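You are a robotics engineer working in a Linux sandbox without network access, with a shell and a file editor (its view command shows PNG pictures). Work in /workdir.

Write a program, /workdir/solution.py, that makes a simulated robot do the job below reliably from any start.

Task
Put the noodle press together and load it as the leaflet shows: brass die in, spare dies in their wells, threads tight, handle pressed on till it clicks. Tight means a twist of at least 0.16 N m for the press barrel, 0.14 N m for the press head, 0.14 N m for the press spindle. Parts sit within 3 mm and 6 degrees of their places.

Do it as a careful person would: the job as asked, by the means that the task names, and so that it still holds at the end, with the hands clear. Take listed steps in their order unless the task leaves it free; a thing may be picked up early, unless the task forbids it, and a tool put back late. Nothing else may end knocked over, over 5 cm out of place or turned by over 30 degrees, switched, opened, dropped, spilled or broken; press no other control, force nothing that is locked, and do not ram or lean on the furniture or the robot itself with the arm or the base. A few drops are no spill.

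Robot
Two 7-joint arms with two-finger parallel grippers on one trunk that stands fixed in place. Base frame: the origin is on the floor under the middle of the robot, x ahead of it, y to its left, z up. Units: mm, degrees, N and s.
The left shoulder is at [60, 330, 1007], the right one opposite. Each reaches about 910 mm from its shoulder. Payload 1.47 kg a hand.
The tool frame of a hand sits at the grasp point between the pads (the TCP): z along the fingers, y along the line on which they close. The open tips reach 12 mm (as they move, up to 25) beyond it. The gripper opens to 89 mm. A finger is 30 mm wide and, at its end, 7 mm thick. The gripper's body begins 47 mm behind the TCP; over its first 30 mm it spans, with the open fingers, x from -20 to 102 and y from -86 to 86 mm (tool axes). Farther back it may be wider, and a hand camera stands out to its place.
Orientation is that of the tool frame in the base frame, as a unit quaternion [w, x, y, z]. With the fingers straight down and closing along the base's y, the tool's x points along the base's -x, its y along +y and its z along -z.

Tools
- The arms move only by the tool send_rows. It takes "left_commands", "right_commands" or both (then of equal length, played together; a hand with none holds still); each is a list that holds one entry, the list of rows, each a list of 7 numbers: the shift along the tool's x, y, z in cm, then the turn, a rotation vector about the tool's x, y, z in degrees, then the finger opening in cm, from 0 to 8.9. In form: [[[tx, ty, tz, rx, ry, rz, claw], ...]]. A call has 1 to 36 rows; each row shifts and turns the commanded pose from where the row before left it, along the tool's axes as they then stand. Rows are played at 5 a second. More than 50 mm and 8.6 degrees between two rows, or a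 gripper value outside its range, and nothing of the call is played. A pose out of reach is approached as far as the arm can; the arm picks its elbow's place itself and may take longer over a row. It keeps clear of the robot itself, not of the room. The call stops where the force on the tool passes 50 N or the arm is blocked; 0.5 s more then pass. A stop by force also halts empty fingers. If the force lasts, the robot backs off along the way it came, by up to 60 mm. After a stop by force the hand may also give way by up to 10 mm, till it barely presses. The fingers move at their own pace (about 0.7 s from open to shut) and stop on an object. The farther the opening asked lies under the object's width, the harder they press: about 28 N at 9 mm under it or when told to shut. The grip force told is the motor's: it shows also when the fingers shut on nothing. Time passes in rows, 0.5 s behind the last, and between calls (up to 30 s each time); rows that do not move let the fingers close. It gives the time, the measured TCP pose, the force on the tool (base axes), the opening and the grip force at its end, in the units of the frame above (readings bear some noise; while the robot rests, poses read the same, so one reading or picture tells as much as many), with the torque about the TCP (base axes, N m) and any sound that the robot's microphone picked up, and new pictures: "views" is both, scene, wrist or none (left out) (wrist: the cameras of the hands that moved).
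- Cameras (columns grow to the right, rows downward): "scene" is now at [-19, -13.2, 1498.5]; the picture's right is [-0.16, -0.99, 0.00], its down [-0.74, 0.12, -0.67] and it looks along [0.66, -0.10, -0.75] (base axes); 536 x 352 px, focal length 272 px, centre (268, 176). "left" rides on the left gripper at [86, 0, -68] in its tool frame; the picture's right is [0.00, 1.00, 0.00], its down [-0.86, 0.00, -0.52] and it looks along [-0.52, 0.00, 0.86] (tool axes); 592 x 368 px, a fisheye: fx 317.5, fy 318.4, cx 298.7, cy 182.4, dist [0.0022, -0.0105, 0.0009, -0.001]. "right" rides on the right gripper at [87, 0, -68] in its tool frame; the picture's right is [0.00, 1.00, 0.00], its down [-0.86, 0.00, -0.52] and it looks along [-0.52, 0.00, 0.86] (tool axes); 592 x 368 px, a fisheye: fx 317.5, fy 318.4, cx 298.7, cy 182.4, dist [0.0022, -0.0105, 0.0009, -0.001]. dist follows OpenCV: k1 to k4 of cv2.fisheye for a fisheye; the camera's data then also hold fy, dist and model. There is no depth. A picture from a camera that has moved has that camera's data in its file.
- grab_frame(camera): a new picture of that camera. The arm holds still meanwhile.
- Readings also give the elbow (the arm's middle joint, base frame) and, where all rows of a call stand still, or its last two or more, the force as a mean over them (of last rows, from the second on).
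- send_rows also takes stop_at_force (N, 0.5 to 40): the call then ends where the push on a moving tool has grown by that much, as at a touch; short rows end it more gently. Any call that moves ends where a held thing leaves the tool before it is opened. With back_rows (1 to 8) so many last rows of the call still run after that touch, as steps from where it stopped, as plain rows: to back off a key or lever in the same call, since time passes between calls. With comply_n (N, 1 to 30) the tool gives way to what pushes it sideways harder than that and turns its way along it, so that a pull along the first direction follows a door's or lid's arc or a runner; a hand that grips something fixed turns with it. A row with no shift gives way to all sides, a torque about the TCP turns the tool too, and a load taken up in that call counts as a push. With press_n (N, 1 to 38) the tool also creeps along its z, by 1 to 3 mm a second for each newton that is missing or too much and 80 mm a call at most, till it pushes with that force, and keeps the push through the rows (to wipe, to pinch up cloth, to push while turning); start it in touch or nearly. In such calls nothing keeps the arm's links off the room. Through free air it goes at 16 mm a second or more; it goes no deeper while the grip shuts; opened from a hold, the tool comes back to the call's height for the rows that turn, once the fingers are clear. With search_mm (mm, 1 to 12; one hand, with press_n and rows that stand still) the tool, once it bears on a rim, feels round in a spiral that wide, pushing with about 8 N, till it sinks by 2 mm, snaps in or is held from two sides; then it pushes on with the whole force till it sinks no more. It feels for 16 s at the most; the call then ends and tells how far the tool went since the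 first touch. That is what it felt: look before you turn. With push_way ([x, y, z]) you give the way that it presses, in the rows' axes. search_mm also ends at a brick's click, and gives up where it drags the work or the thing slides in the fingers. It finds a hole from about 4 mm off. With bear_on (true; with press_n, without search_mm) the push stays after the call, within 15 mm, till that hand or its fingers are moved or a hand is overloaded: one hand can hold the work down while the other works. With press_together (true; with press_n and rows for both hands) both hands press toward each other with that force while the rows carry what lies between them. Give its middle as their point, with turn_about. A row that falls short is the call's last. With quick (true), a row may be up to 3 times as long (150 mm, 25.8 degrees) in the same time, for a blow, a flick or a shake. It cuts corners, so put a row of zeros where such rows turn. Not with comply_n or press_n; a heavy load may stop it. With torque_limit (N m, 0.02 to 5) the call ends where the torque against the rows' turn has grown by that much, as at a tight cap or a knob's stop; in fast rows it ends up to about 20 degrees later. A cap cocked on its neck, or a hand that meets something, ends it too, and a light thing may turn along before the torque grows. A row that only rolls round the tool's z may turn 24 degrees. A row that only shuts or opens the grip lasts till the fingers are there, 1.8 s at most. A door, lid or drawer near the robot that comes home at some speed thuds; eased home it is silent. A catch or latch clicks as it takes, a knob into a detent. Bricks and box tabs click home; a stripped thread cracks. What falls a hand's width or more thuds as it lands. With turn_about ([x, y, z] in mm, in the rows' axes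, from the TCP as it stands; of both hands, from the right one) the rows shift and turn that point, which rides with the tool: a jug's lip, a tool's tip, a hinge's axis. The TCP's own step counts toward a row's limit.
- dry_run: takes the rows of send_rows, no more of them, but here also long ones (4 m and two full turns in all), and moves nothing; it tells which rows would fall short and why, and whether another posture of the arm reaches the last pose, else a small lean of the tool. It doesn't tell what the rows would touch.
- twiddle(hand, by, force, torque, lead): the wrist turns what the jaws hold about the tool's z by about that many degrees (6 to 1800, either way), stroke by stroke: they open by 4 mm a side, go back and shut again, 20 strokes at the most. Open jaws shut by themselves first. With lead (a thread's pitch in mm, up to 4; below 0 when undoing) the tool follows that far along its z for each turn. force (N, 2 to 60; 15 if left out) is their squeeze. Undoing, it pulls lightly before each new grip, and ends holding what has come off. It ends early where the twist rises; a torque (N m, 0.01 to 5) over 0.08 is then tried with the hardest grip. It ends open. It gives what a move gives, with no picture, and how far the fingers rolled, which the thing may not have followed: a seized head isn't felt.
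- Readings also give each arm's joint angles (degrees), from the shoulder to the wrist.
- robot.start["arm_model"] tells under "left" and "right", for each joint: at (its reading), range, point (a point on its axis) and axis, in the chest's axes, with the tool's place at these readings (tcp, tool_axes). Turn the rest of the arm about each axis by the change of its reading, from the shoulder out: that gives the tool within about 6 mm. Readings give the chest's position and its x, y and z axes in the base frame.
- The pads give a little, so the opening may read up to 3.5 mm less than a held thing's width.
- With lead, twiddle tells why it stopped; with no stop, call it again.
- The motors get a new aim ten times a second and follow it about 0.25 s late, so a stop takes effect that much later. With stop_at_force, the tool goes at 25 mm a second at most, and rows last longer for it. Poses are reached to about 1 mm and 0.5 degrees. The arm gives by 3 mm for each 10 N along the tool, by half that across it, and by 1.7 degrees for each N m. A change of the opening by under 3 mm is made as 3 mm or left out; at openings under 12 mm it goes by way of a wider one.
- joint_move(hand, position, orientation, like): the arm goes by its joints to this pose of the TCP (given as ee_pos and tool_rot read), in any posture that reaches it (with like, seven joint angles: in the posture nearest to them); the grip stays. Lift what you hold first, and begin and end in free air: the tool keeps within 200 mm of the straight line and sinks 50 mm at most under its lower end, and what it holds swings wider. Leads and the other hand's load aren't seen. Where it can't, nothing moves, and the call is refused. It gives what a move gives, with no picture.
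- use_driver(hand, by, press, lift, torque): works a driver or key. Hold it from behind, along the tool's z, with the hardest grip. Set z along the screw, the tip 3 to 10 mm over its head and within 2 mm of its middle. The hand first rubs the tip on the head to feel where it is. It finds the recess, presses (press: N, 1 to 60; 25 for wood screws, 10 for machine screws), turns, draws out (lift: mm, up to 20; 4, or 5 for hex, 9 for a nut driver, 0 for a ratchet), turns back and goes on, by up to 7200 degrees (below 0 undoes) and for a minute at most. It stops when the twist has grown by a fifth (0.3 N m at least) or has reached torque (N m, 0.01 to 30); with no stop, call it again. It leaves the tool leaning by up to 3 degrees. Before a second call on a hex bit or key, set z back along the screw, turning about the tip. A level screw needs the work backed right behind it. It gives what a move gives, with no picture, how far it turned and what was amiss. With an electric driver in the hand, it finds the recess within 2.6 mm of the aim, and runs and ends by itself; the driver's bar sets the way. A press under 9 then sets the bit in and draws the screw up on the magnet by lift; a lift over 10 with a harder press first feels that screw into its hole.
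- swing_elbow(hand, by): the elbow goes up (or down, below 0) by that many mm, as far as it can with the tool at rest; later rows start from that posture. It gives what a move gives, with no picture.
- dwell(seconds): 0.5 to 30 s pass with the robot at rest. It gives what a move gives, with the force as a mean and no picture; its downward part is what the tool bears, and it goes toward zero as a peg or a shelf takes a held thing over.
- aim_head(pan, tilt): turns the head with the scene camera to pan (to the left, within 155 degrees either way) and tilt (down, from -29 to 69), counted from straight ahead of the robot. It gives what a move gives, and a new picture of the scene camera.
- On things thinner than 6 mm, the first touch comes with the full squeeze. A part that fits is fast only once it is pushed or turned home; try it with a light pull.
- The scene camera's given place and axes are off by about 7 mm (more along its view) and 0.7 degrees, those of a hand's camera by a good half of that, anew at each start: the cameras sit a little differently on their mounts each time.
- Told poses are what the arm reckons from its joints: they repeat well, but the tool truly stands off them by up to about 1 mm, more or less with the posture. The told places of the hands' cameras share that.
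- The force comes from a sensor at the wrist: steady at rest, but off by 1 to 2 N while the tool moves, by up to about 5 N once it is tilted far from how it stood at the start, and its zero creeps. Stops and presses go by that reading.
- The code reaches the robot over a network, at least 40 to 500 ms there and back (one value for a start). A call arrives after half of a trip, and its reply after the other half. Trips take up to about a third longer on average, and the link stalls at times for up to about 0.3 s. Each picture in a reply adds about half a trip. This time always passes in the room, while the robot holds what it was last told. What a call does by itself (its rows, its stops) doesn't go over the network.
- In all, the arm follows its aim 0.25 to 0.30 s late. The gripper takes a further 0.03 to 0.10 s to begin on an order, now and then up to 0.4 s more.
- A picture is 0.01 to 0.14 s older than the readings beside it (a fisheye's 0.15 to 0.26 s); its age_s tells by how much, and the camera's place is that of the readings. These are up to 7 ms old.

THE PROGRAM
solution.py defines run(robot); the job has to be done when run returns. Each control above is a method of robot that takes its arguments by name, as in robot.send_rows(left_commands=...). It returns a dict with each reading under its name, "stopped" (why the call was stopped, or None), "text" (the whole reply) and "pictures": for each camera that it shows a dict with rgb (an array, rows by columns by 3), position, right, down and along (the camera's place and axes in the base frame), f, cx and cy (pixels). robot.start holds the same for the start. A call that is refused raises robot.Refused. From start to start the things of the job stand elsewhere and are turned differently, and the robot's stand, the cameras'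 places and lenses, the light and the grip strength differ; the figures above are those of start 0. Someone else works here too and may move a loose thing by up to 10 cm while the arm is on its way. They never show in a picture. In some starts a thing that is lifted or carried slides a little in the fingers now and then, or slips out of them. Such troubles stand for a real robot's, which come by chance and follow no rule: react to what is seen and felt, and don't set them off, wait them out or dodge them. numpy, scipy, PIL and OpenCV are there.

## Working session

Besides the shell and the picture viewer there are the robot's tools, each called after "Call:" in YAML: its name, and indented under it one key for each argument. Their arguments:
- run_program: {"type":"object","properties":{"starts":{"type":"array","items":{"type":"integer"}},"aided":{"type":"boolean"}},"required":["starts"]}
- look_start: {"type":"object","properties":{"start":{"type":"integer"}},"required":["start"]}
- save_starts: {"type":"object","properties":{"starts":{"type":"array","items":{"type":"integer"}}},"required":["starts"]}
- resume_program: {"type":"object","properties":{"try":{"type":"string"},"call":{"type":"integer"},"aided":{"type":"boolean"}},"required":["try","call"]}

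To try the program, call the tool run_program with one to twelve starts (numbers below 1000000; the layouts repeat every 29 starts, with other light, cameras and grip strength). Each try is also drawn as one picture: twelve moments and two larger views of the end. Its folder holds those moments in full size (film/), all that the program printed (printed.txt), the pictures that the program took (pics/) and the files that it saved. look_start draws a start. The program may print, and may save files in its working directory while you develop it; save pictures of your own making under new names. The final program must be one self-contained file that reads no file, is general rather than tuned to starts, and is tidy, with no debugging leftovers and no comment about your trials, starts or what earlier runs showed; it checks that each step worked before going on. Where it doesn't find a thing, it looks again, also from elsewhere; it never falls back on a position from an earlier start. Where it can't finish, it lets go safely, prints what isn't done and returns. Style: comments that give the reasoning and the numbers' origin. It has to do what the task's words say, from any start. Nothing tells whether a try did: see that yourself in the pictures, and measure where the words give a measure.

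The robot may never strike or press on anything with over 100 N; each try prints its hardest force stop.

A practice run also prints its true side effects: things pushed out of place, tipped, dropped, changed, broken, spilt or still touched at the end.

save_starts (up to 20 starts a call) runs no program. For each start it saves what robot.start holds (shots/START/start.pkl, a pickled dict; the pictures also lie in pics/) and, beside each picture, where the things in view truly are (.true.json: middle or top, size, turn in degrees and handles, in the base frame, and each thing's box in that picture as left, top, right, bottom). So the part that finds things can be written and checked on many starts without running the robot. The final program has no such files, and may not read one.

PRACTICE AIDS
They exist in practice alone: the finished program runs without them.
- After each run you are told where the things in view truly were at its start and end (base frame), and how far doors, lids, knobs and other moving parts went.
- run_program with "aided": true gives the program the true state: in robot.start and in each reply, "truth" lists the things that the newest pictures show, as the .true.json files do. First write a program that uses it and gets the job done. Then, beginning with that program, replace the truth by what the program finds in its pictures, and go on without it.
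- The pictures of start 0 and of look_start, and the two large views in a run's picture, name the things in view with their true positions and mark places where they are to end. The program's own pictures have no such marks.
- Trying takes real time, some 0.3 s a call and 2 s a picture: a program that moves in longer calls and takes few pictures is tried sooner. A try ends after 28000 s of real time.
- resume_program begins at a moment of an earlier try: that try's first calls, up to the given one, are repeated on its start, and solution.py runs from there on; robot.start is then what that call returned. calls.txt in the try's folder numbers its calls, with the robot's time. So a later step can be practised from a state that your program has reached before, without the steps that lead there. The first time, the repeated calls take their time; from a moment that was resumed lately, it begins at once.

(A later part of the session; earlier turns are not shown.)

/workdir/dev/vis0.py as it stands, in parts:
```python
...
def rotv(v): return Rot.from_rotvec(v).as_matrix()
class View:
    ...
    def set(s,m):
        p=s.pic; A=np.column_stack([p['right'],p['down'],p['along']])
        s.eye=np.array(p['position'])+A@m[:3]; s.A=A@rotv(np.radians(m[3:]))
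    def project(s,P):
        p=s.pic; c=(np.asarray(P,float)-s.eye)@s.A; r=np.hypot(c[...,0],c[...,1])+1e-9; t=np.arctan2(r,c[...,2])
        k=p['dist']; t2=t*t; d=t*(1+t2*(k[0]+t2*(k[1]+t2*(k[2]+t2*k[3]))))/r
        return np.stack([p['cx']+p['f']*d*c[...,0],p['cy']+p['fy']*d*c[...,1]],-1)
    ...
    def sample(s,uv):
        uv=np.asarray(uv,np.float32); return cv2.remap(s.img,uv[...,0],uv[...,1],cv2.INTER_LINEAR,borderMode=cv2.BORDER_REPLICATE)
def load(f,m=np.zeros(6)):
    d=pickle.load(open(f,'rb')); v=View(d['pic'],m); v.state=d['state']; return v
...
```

View /tmp/m.png

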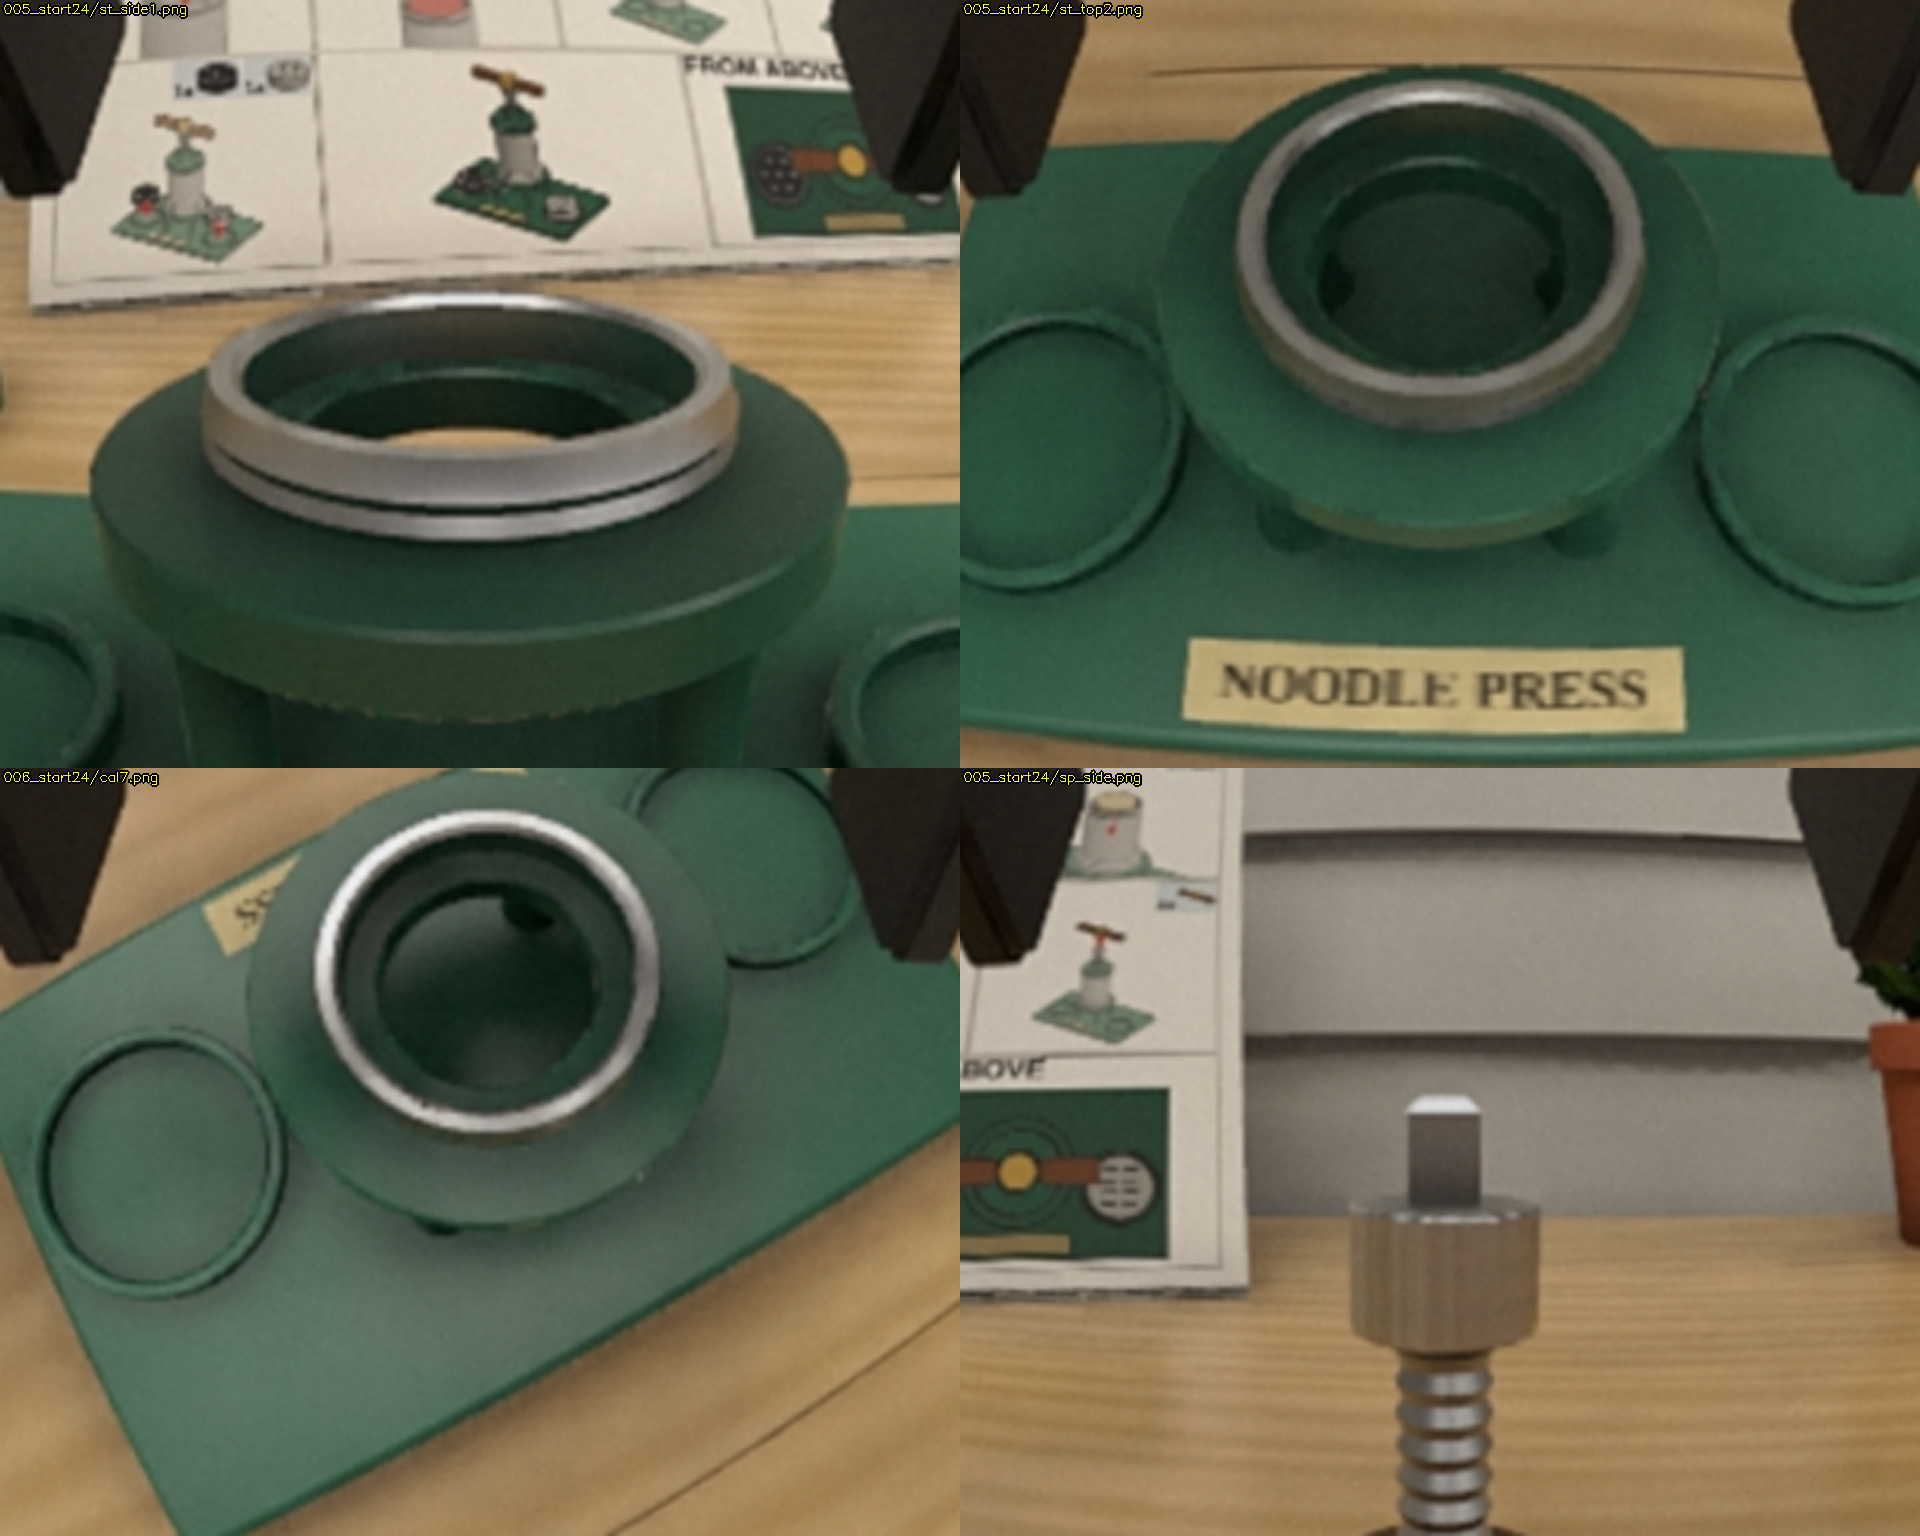

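```bash
cd /workdir/dev; cat > geo2.py <<'E'
from vis0 import *
np.set_printoptions(suppress=True,precision=2,linewidth=200)
R5='../runs/005_start24/'; R6='../runs/006_start24/'
fs=[R6+f'cal{i}.pkl' for i in (6,7,8)]+[R6+'sur1.pkl',R6+'sur0.pkl']+[R5+n+'.pkl' for n in('st_top0','st_top1','st_top2','st_side')]
vs=[load(f) for f in fs]
def hidden(P,eye,tubes):
    d=eye-P; h=np.zeros(len(P),bool)
    for ri,ro,z0,z1 in tubes:
        t0=np.clip((z0+.3-P[:,2])/d[:,2],0,1); t1=np.clip((z1-.3-P[:,2])/d[:,2],0,1)
        tc=np.clip(-(P[:,:2]*d[:,:2]).sum(1)/(d[:,:2]**2).sum(1),t0,t1)
        r=lambda t:np.linalg.norm(P[:,:2]+t[:,None]*d[:,:2],axis=1)
        h|=(t1>t0)&(r(tc)<ro-.3)&(np.maximum(r(t0),r(t1))>ri+.3)
    return h
names='x y z yaw a b h lx0 lx1 ly wx wy wr wz nr nz'.split()
x=np.r_[np.zeros(6),670,-47,735,-1, 62,102,10, -56,-42,33,-8,70,26,13,24.5,60]
def model(x,eye):
    X,Y,Z,yaw,a,b,h,lx0,lx1,ly,wx,wy,wr,wz,nr,nz=x[6:]
    P=[];T=[];K=[];t=np.linspace(.08,.92,24)[:,None]
    def line(p,q,k): P.append(np.array(p)+t*(np.array(q)-p)); T.append(0*t+(np.array(q)-p)); K.extend([k]*len(t))
    cs=[(a,b),(-a,b),(-a,-b),(a,-b)]
    for (p,q,nrm) in zip(cs,cs[1:]+cs[:1],[(0,1),(-1,0),(0,-1),(1,0)]):
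        z=0 if (eye[:2]-p)@nrm>0 else h
        line((*p,z),(*q,z),0 if z else 1)
    cs=[(lx1,ly),(lx0,ly),(lx0,-ly),(lx1,-ly)]
    for p,q in zip(cs,cs[1:]+cs[:1]): line((*p,h),(*q,h),2)
    an=np.linspace(0,2*np.pi,40,endpoint=False)
    def ring(cx,cy,r,z,k): P.append(np.c_[cx+r*np.cos(an),cy+r*np.sin(an),z+0*an]); T.append(np.c_[-np.sin(an),np.cos(an),0*an]); K.extend([k]*len(an))
    ring(wx,wy,wr,wz,3); ring(wx,-wy,wr,wz,3); ring(0,0,nr,nz,4)
    return np.vstack(P),np.vstack(T),np.array(K)
def world(x,P): return P@rotv([0,0,np.radians(x[9])]).T+x[6:9]
x0=x.copy()
for it,Rg in enumerate([10,8,6,4,3,3,2]):
    obs=[]
    for k,v in enumerate(vs):
        v.set(x[:6]); eye=(v.eye-x[6:9])@rotv([0,0,np.radians(x[9])])
        P,T,K=model(x,eye); ok=~hidden(P,eye,[(0,42,42,52),(0,28,52,58)])
        T=T/np.linalg.norm(T,axis=1)[:,None]; Nn=np.c_[T[:,1],-T[:,0],0*T[:,0]]
        uv=v.project(world(x,P)); t=v.project(world(x,P+.1*T))-uv; n=np.c_[t[:,1],-t[:,0]]; n/=np.linalg.norm(n,axis=1)[:,None]
        n*=np.sign(((v.project(world(x,P+.1*Nn))-uv)*n).sum(1))[:,None]
        s=np.arange(-Rg,Rg+.01,.25); col=v.sample(uv[:,None]+s[None,:,None]*n[:,None])
        g=np.gradient(col[...,0],axis=1); g[K==2]*=-1; gg=np.gradient(col[...,1],axis=1); g[K==3]=gg[K==3]
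        j=g.argmax(1); ok&=(uv>5).all(1)&(uv<[586,362]).all(1)&(j>0)&(j<len(s)-1)&(g.max(1)>np.where(K==3,1,3))
        ok&=~((uv[:,1]>235)&(np.abs(np.abs(uv[:,0]-298)-150)<60))
        obs.append((eye,ok,uv+s[j][:,None]*n,n,K))
    def res(x):
        out=[]
        for v,(eye,ok,q,n,K) in zip(vs,obs):
            v.set(x[:6]); out.append(((v.project(world(x,model(x,eye)[0]))-q)*n).sum(1)[ok])
        return np.r_[np.concatenate(out),x[:3]/4*3,x[3:6]/.4*3,(x[10:]-x0[10:])/3]
    r=least_squares(res,x,loss='soft_l1',f_scale=.4); x=r.x; print(x[:6],{n:round(float(v),2) for n,v in zip(names,x[6:])},np.abs(r.fun).mean())
i=0
for eye,ok,q,n,K in obs:
    f=r.fun[i:i+ok.sum()]; i+=ok.sum(); print([(int((K[ok]==k).sum()),round(float(np.median(np.abs(f[K[ok]==k]))),2)) for k in range(5) if (K[ok]==k).any()])
np.save('mount24r.npy',x[:6])
ims=[]
for v,(eye,ok,q,n,K) in list(zip(vs,obs))[::2][:4]:
    v.set(x[:6]); im=cv2.resize(v.pic['rgb'][...,::-1],None,fx=1.6,fy=1.6)
    for u in v.project(world(x,model(x,eye)[0]))[ok]: cv2.circle(im,tuple(np.round((u+.5)*1.6-.5).astype(int)),1,(0,255,255),-1)
    ims.append(im)
cv2.imwrite('/tmp/m.png',np.vstack([np.hstack(ims[:2]),np.hstack(ims[2:])]))
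E
python3 geo2.py
```

```text
[-0.47  0.12 -0.73 -0.05  0.29 -0.15] {'x': 670.41, 'y': -46.09, 'z': 736.6, 'yaw': -0.96, 'a': 61.6, 'b': 101.66, 'h': 9.65, 'lx0': -57.99, 'lx1': -44.59, 'ly': 38.11, 'wx': -12.16, 'wy': 70.51, 'wr': 25.37, 'wz': 12.08, 'nr': 23.92, 'nz': 55.95} 1.2082243348876514
[-0.4   0.02 -0.3  -0.03  0.29 -0.15] {'x': 670.42, 'y': -46.01, 'z': 735.99, 'yaw': -1.03, 'a': 61.52, 'b': 101.7, 'h': 9.89, 'lx0': -57.92, 'lx1': -44.52, 'ly': 38.47, 'wx': -12.09, 'wy': 70.31, 'wr': 26.12, 'wz': 11.09, 'nr': 24.5, 'nz': 60.0} 1.0349745964154229
[-0.63  0.25 -0.74 -0.02  0.33 -0.19] {'x': 670.36, 'y': -46.02, 'z': 736.57, 'yaw': -1.0, 'a': 61.54, 'b': 101.67, 'h': 9.8, 'lx0': -57.96, 'lx1': -44.59, 'ly': 38.47, 'wx': -12.1, 'wy': 70.28, 'wr': 26.22, 'wz': 10.65, 'nr': 23.92, 'nz': 56.31} 0.9988233810480742
[-0.29  0.08 -0.15 -0.02  0.26 -0.16] {'x': 670.4, 'y': -46.06, 'z': 736.17, 'yaw': -1.04, 'a': 61.51, 'b': 101.64, 'h': 9.72, 'lx0': -57.85, 'lx1': -44.49, 'ly': 38.46, 'wx': -12.15, 'wy': 70.38, 'wr': 26.21, 'wz': 10.39, 'nr': 24.5, 'nz': 60.0} 0.8815539548726835
[-0.43  0.04 -0.39 -0.04  0.29 -0.19] {'x': 670.34, 'y': -46.04, 'z': 736.66, 'yaw': -1.0, 'a': 61.56, 'b': 101.68, 'h': 9.35, 'lx0': -57.88, 'lx1': -44.5, 'ly': 38.48, 'wx': -12.26, 'wy': 70.65, 'wr': 26.49, 'wz': 9.39, 'nr': 24.27, 'nz': 57.28} 0.7938781326775436
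[-0.29  0.07 -0.32 -0.02  0.28 -0.19] {'x': 670.39, 'y': -46.04, 'z': 736.21, 'yaw': -1.02, 'a': 61.54, 'b': 101.69, 'h': 9.73, 'lx0': -57.89, 'lx1': -44.51, 'ly': 38.47, 'wx': -12.29, 'wy': 70.92, 'wr': 26.85, 'wz': 9.14, 'nr': 24.5, 'nz': 60.0} 0.759923454089536
[-0.25  0.15 -0.53 -0.04  0.27 -0.18] {'x': 670.34, 'y': -46.12, 'z': 736.54, 'yaw': -1.05, 'a': 61.49, 'b': 101.67, 'h': 9.73, 'lx0': -57.83, 'lx1': -44.45, 'ly': 38.44, 'wx': -12.2, 'wy': 71.05, 'wr': 27.06, 'wz': 8.8, 'nr': 24.33, 'nz': 58.36} 0.5861022947171712
[(83, 0.49), (64, 0.25), (45, 1.51), (22, 0.59)]
[(67, 0.28), (27, 0.15), (41, 0.66), (30, 0.61)]
[(64, 0.43), (93, 0.26), (26, 1.35), (11, 0.73)]
[(71, 0.73), (24, 0.72), (74, 0.24), (47, 0.46), (22, 0.55)]
[(39, 0.26), (15, 0.21), (65, 0.51), (46, 0.65), (7, 0.65)]
[(56, 0.43), (24, 0.5), (96, 0.19), (55, 0.58), (10, 0.59)]
[(53, 0.86), (24, 0.25), (96, 0.5), (52, 0.51), (17, 0.55)]
[(28, 1.31), (24, 0.24), (60, 0.46), (48, 0.93), (8, 1.03)]
[(41, 0.82), (43, 0.47), (5, 1.45)]
```

View /tmp/m.png

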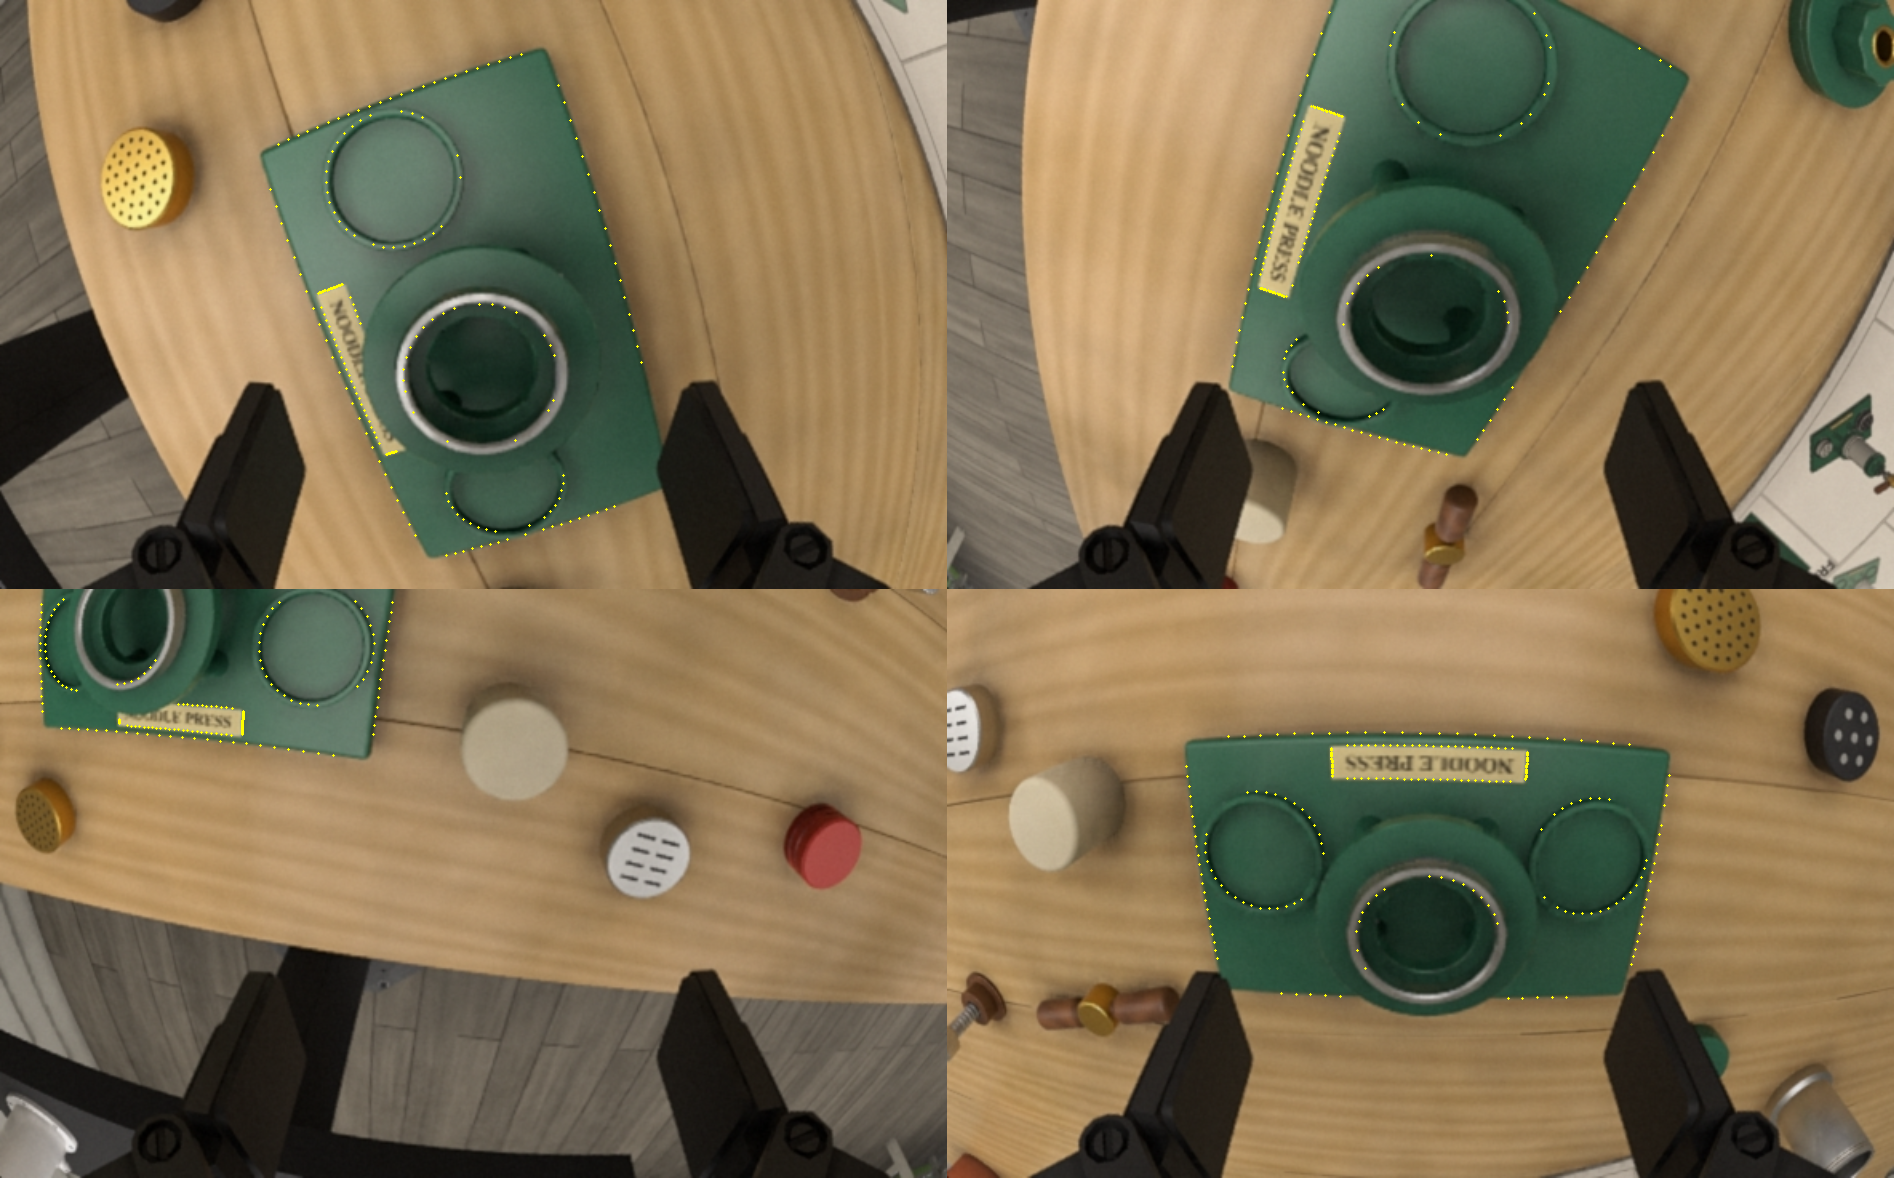

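```bash
cd /workdir/dev; cat > lib1.py <<'E'
import numpy as np, cv2, pickle
from scipy.spatial.transform import Rotation as Rot
np.set_printoptions(suppress=True,precision=2,linewidth=200)
def qmat(q): return Rot.from_quat([q[1],q[2],q[3],q[0]]).as_matrix()
def mquat(R):
    x,y,z,w=Rot.from_matrix(R).as_quat(); return [float(w),float(x),float(y),float(z)]
def rz(a): return Rot.from_euler('z',a,degrees=True).as_matrix()
def ry(a): return Rot.from_euler('y',a,degrees=True).as_matrix()
def tool(az,lean,flip=True): return rz(az)@ry(-lean)@np.diag([1.,-1,-1] if flip else [-1.,1,-1])
def tip(g): return np.interp(g,[0,22,36,46,56,70,89],[24.7,25,24.5,23.6,22,18.7,12.3])
UP=np.array([0,0,1.])
class Arm:
    def __init__(s,robot,h):
        s.r=robot; s.h=h; s.st=robot.start; s.gap=robot.start[h+'_finger_gap']; s.aim=s.pose(); s.S=np.array([60,330 if h=='left' else -330,1007.])
    def pose(s): return np.array(s.st[s.h+'_ee_pos']),qmat(s.st[s.h+'_tool_rot'])
    def az(s,p): return np.degrees(np.arctan2(p[1]-s.S[1],p[0]-s.S[0]))
    def stretch(s,p,R):
        q=p-247*R[:,2]-s.S; a=q@R[:,2]; return np.hypot(a,np.sqrt(q@q-a*a)-76)
    def show(s,tag):
        r=s.st;h=s.h; p,R=s.pose()
        print(f"{tag:10s} t{r['t']:.0f} p{p} d{p-s.aim[0]} dr{np.degrees(Rot.from_matrix(R@s.aim[1].T).as_rotvec())} F{r[h+'_contact_force']} T{r[h+'_torque']} g{r[h+'_finger_gap']}/{r[h+'_finger_force']}",{k:v for k,v in r.items() if not k.startswith(('left','right','chest','head','stopped in')) and k not in('t','text','pictures','truth','arm_model') and v is not None} or '')
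    def play(s,ways,step=40,turn=8,tag=None,**kw):
        p,R=s.aim; out=[]
        for q,Q,g in ways:
            q=np.array(q,float); rv=Rot.from_matrix(R.T@Q).as_rotvec()
            n=int(max(1,np.ceil(np.linalg.norm(q-p)/step-1e-6),np.ceil(np.degrees(np.linalg.norm(rv))/turn-1e-6)))
            d=(q-p)/n
            for i in range(n):
                out.append([*map(float,R.T@d/10),*map(float,np.degrees(rv)/n),min(8.9,g/10)]); R=R@Rot.from_rotvec(rv/n).as_matrix()
            p=q; s.gap=g
        s.aim=(p,R)
        for i in range(0,len(out),36):
            s.st=s.r.send_rows(**{s.h+'_commands':[out[i:i+36]]},**kw)
            if s.st['stopped']: break
        if tag or s.st['stopped']: s.show(tag or '')
        if s.st['stopped'] or 'press_n' in kw or 'comply_n' in kw: s.aim=s.pose()
        return s.st
    def go(s,p=None,R=None,gap=None,rest=0,**kw):
        w=(s.aim[0] if p is None else p,s.aim[1] if R is None else R,s.gap if gap is None else gap)
        return s.play([w]*(1+rest),**kw)
    def by(s,d,**kw): return s.go(s.aim[0]+d,**kw)
    def jm(s,p,R):
        sg=1 if s.h=='right' else -1; az=s.az(p); yaw=np.degrees(np.arctan2(R[1,1],R[0,1]))+90
        s.st=s.r.joint_move(hand=s.h,position=list(map(float,p)),orientation=mquat(R),like=[float(sg*az),35,0,90,0,55,float((sg*(az-yaw)+180)%360-180)])
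        s.aim=(np.array(p,float),R); s.show('jm'); print(s.st[s.h+'_joint angles'])
    def dwell(s,t=.5,tag='dwell'): s.st=s.r.dwell(seconds=t); s.show(tag)
    def snap(s,name,cam=None,who=()):
        cam=cam or s.h; r=s.st=s.r.grab_frame(camera=cam); pic=r['pictures'][cam]
        pickle.dump(dict(pic=pic,state={k:v for k,v in r.items() if k not in('pictures','arm_model')}),open(name+'.pkl','wb'))
        cv2.imwrite(name+'.png',pic['rgb'][...,::-1])
        for t in r.get('truth',[]):
            if any(w in t['name'] for w in who): print('   TRUE',name,t['name'],t['centre'],t['yaw'],t['tilt'],t['foot_top_z'])
        return {t['name']:t for t in r.get('truth',[])}
def grasp(top,low,w,lean):
    """tool-z offset of the contact middle and its height over the foot"""
    L=min(30,top-low-15*np.sin(np.radians(lean))); k=tip(w)-L/2
    return k,low+L/2*np.cos(np.radians(lean))+15*np.sin(np.radians(lean))
def pick(a,c,top,low,w,lean,shut,name,zt=735,az=None,flip=True,wide=16):
    k,hm=grasp(top,low,w,lean); R=tool(a.az(c) if az is None else az,lean,flip); foot=np.array([c[0],c[1],zt]); p=foot+hm*UP-k*R[:,2]
    a.go([*a.aim[0][:2],max(a.aim[0][2],900)]); a.go([p[0],p[1],900],R,gap=w+wide); a.go(p+(top-low+15)*UP,rest=2,tag='hover'); a.snap(name+'_pre'); print('stretch',a.stretch(p,R))
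    a.go(p,step=12,rest=1,tag='down'); a.go(gap=shut,rest=2,tag='grip')
    off=R.T@(foot-p); a.by(15*UP,step=8,rest=3,tag='lifted'); a.snap(name+'_held')
    return off
E
cat > ex4.py <<'E'
def run(robot):
    L=Arm(robot,'left'); Rr=Arm(robot,'right')
    L.jm([580,330,930],tool(0,10)); Rr.jm([580,-400,930],tool(-8,10))
    T=L.snap('s0','scene'); c=lambda n:np.array(T[n]['centre'])
    st=np.r_[c('noodle press stand')[:2],735]
    a=L; lean=8
    off=pick(a,c('brass die'),18,6,46,lean,0,'brass')
    R=tool(a.az(st),lean); p=st+52*UP-R@off
    a.go([*a.aim[0][:2],p[2]+40]); a.go(p+40*UP,R); a.go(p+14*UP,rest=2,tag='over'); a.snap('brass_over',who=['brass'])
    a.go(p-3*UP,step=1,stop_at_force=4,tag='seat'); print('foot z',(a.pose()[0]+R@off-st)); a.snap('brass_in',who=['brass'])
    a.go(gap=60,rest=1); a.by(40*UP,rest=2); a.snap('brass_done',who=['brass','stand'])
    lean=25
    off=pick(a,c('press barrel'),90,52,56,lean,0,'barrel')
    R=tool(a.az(st)+40,lean); p=st+52*UP-R@off
    a.go([*a.aim[0][:2],p[2]+40]); a.go(p+40*UP,R); a.go(p+22*UP,rest=2,tag='over'); a.snap('barrel_over',who=['barrel'])
    a.go(p-3*UP,step=1,stop_at_force=5,tag='seat'); print('foot z',(a.pose()[0]+R@off-st)); a.snap('barrel_in',who=['barrel'])
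    a.by(-1.5*UP,rest=2,tag='press')
    def arc(deg,gap,dz=0,per=8):
        n=int(np.ceil(abs(deg)/per)); p,R=a.aim
        return [(st+rz(deg*i/n)@(p-st)+dz*i/n*UP,rz(deg*i/n)@R,gap) for i in range(1,n+1)]
    for k in range(12):
        for j in range(2):
            r=a.play(arc(-40,0,-.3,per=4),torque_limit=.2,tag=f'turn{k}')
            if r['stopped']: break
        a.dwell(); a.snap(f'barrel_t{k}',who=['barrel','stand'])
        if r['stopped'] and k>0: break
        a.go(gap=66,rest=1,tag='open'); a.play(arc(a.az(st)+40-np.degrees(np.arctan2(a.aim[1][1,2],a.aim[1][0,2])),66)); a.go(gap=0,rest=1,tag='shut')
    a.go(gap=70,rest=1); a.by(60*UP,rest=2); a.snap('barrel_done',who=['barrel','stand'])
E
cat lib1.py ex4.py > ../solution.py
```

```text
(no output)
```

Call:
run_program:
  starts: [24]
  aided: true

```text
start 24: the program ran to its end; ended at 160 s after 98 calls; force stops 0; side effects: none; picture: runs/007_start24/film.png
truly, at the start (base frame, mm): noodle press stand middle [670.0, -47.0, 765.0], turned -91.0 degrees; brass die middle [552.0, 72.0, 744.0], turned -122.0 degrees; dough roll middle [630.0, -209.0, 757.0], turned -82.0 degrees; press piston middle [608.0, -402.0, 747.0], turned -64.0 degrees; silver die middle [581.0, -291.0, 744.0], turned -94.0 degrees; black die middle [591.0, 163.0, 744.0], turned -88.0 degrees; press barrel middle [863.0, 252.0, 780.0], turned -111.0 degrees; press head middle [800.0, 113.0, 751.0], turned -85.0 degrees; press spindle middle [765.0, -365.0, 773.0], turned -90.0 degrees; press handle middle [753.0, -237.0, 745.0], turned -79.0 degrees
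truly, at the end (base frame, mm): noodle press stand middle [670.0, -47.0, 765.0], turned -91.0 degrees; brass die middle [670.0, -47.0, 796.0], turned -126.0 degrees; dough roll middle [630.0, -209.0, 757.0], turned -82.0 degrees; press piston middle [608.0, -402.0, 747.0], turned -64.0 degrees; silver die middle [581.0, -291.0, 744.0], turned -94.0 degrees; black die middle [591.0, 163.0, 744.0], turned -88.0 degrees; press barrel middle [670.0, -47.0, 832.0], turned -85.0 degrees; press head middle [800.0, 113.0, 751.0], turned -85.0 degrees; press spindle middle [765.0, -365.0, 773.0], turned -90.0 degrees; press handle middle [753.0, -237.0, 745.0], turned -79.0 degrees; leaflet middle [1038.0, -68.0, 868.0], turned -77.0 degrees
.26  0.13 -0.91] F[0.4, 0.0, -0.2] T[-0.02, 0.04, 0.0] g53.6/27.9 
turn6      t127 p[665.8 -43.5 866.9] d[-3.07  2.19  2.9 ] dr[ 0.34  0.1  -0.72] F[-0.9, 5.2, 0.1] T[0.25, -0.03, 0.05] g53.6/27.6 
turn6      t129 p[668.5 -41.6 866.6] d[-1.48  3.67  2.9 ] dr[ 0.39 -0.08 -0.83] F[2.5, 5.1, 0.2] T[0.21, -0.12, 0.04] g53.6/28.1 
dwell      t130 p[668.5 -41.6 866.6] d[-1.48  3.67  2.9 ] dr[ 0.39 -0.08 -0.83] F[2.5, 4.9, 0.0] T[0.21, -0.13, 0.04] g53.6/27.4 
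   TRUE barrel_t6 noodle press stand [670.0, -47.0, 765.0] -91.0 0 [735.0, 795.0]
   TRUE barrel_t6 press barrel [670.0, -47.0, 834.0] 68.0 0 [789.0, 879.0]
open       t133 p[668.5 -41.6 866.6] d[-1.48  3.67  2.9 ] dr[ 0.3  -0.04 -1.  ] F[0.2, 0.2, -0.2] T[-0.05, 0.04, 0.01] g66.0/0.1 
shut       t137 p[664.9 -47.2 867.6] d[-3.4  -0.48  3.9 ] dr[ 0.22  0.35 -0.8 ] F[0.2, -0.2, -0.1] T[0.01, 0.02, 0.0] g53.6/27.5 
turn7      t140 p[665.8 -43.7 867.3] d[-3.07  1.99  3.9 ] dr[ 0.29  0.23 -0.86] F[-0.5, 4.8, -0.2] T[0.2, -0.02, 0.07] g53.6/27.5 
turn7      t142 p[668.7 -41.2 866.7] d[-1.28  4.07  3.6 ] dr[ 0.25  0.05 -0.51] F[3.6, 4.4, 0.2] T[0.14, 0.1, 0.03] g53.6/27.1 
dwell      t143 p[668.7 -41.1 866.7] d[-1.28  4.17  3.6 ] dr[ 0.25  0.05 -0.51] F[3.7, 4.3, -0.1] T[0.11, 0.11, 0.05] g53.6/27.6 
   TRUE barrel_t7 noodle press stand [670.0, -47.0, 765.0] -91.0 0 [735.0, 795.0]
   TRUE barrel_t7 press barrel [670.0, -47.0, 833.0] -12.0 0 [788.0, 878.0]
open       t145 p[668.8 -41.1 866.7] d[-1.18  4.17  3.6 ] dr[ 0.27  0.04 -0.6 ] F[0.6, 0.1, -0.1] T[-0.03, 0.11, -0.02] g66.0/0.1 
shut       t151 p[665.7 -46.9 866.9] d[-2.6  -0.18  3.8 ] dr[ 0.06  0.23 -1.07] F[3.0, -1.3, -0.1] T[0.01, 0.05, -0.01] g54.0/28.1 
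turn8      t154 p[666.4 -43.9 866.4] d[-2.47  1.79  3.6 ] dr[ 0.18  0.26 -0.89] F[2.4, 5.1, -0.3] T[-0.08, 0.05, 0.05] g54.0/28.0 
turn8      t156 p[668.4 -42.  866.2] d[-1.58  3.27  3.7 ] dr[0.35 0.1  5.8 ] F[3.0, 2.1, 0.0] T[-0.04, 0.22, -0.27] g54.0/28.2 {'stopped': 'stopped in row 9 (left hand): the torque grew by the amount asked; the commanded pose is now the measured one'}
dwell      t157 p[668.4 -42.  866.2] d[0. 0. 0.] dr[0. 0. 0.] F[2.3, 2.3, 0.0] T[0.03, 0.16, -0.25] g54.0/27.7 
   TRUE barrel_t8 noodle press stand [670.0, -47.0, 765.0] -91.0 0 [735.0, 795.0]
   TRUE barrel_t8 press barrel [670.0, -47.0, 832.0] -85.0 0 [787.0, 877.0]
   TRUE barrel_done noodle press stand [670.0, -47.0, 765.0] -91.0 0 [735.0, 795.0]
   TRUE barrel_done press barrel [670.0, -47.0, 832.0] -85.0 0 [787.0, 877.0]
```

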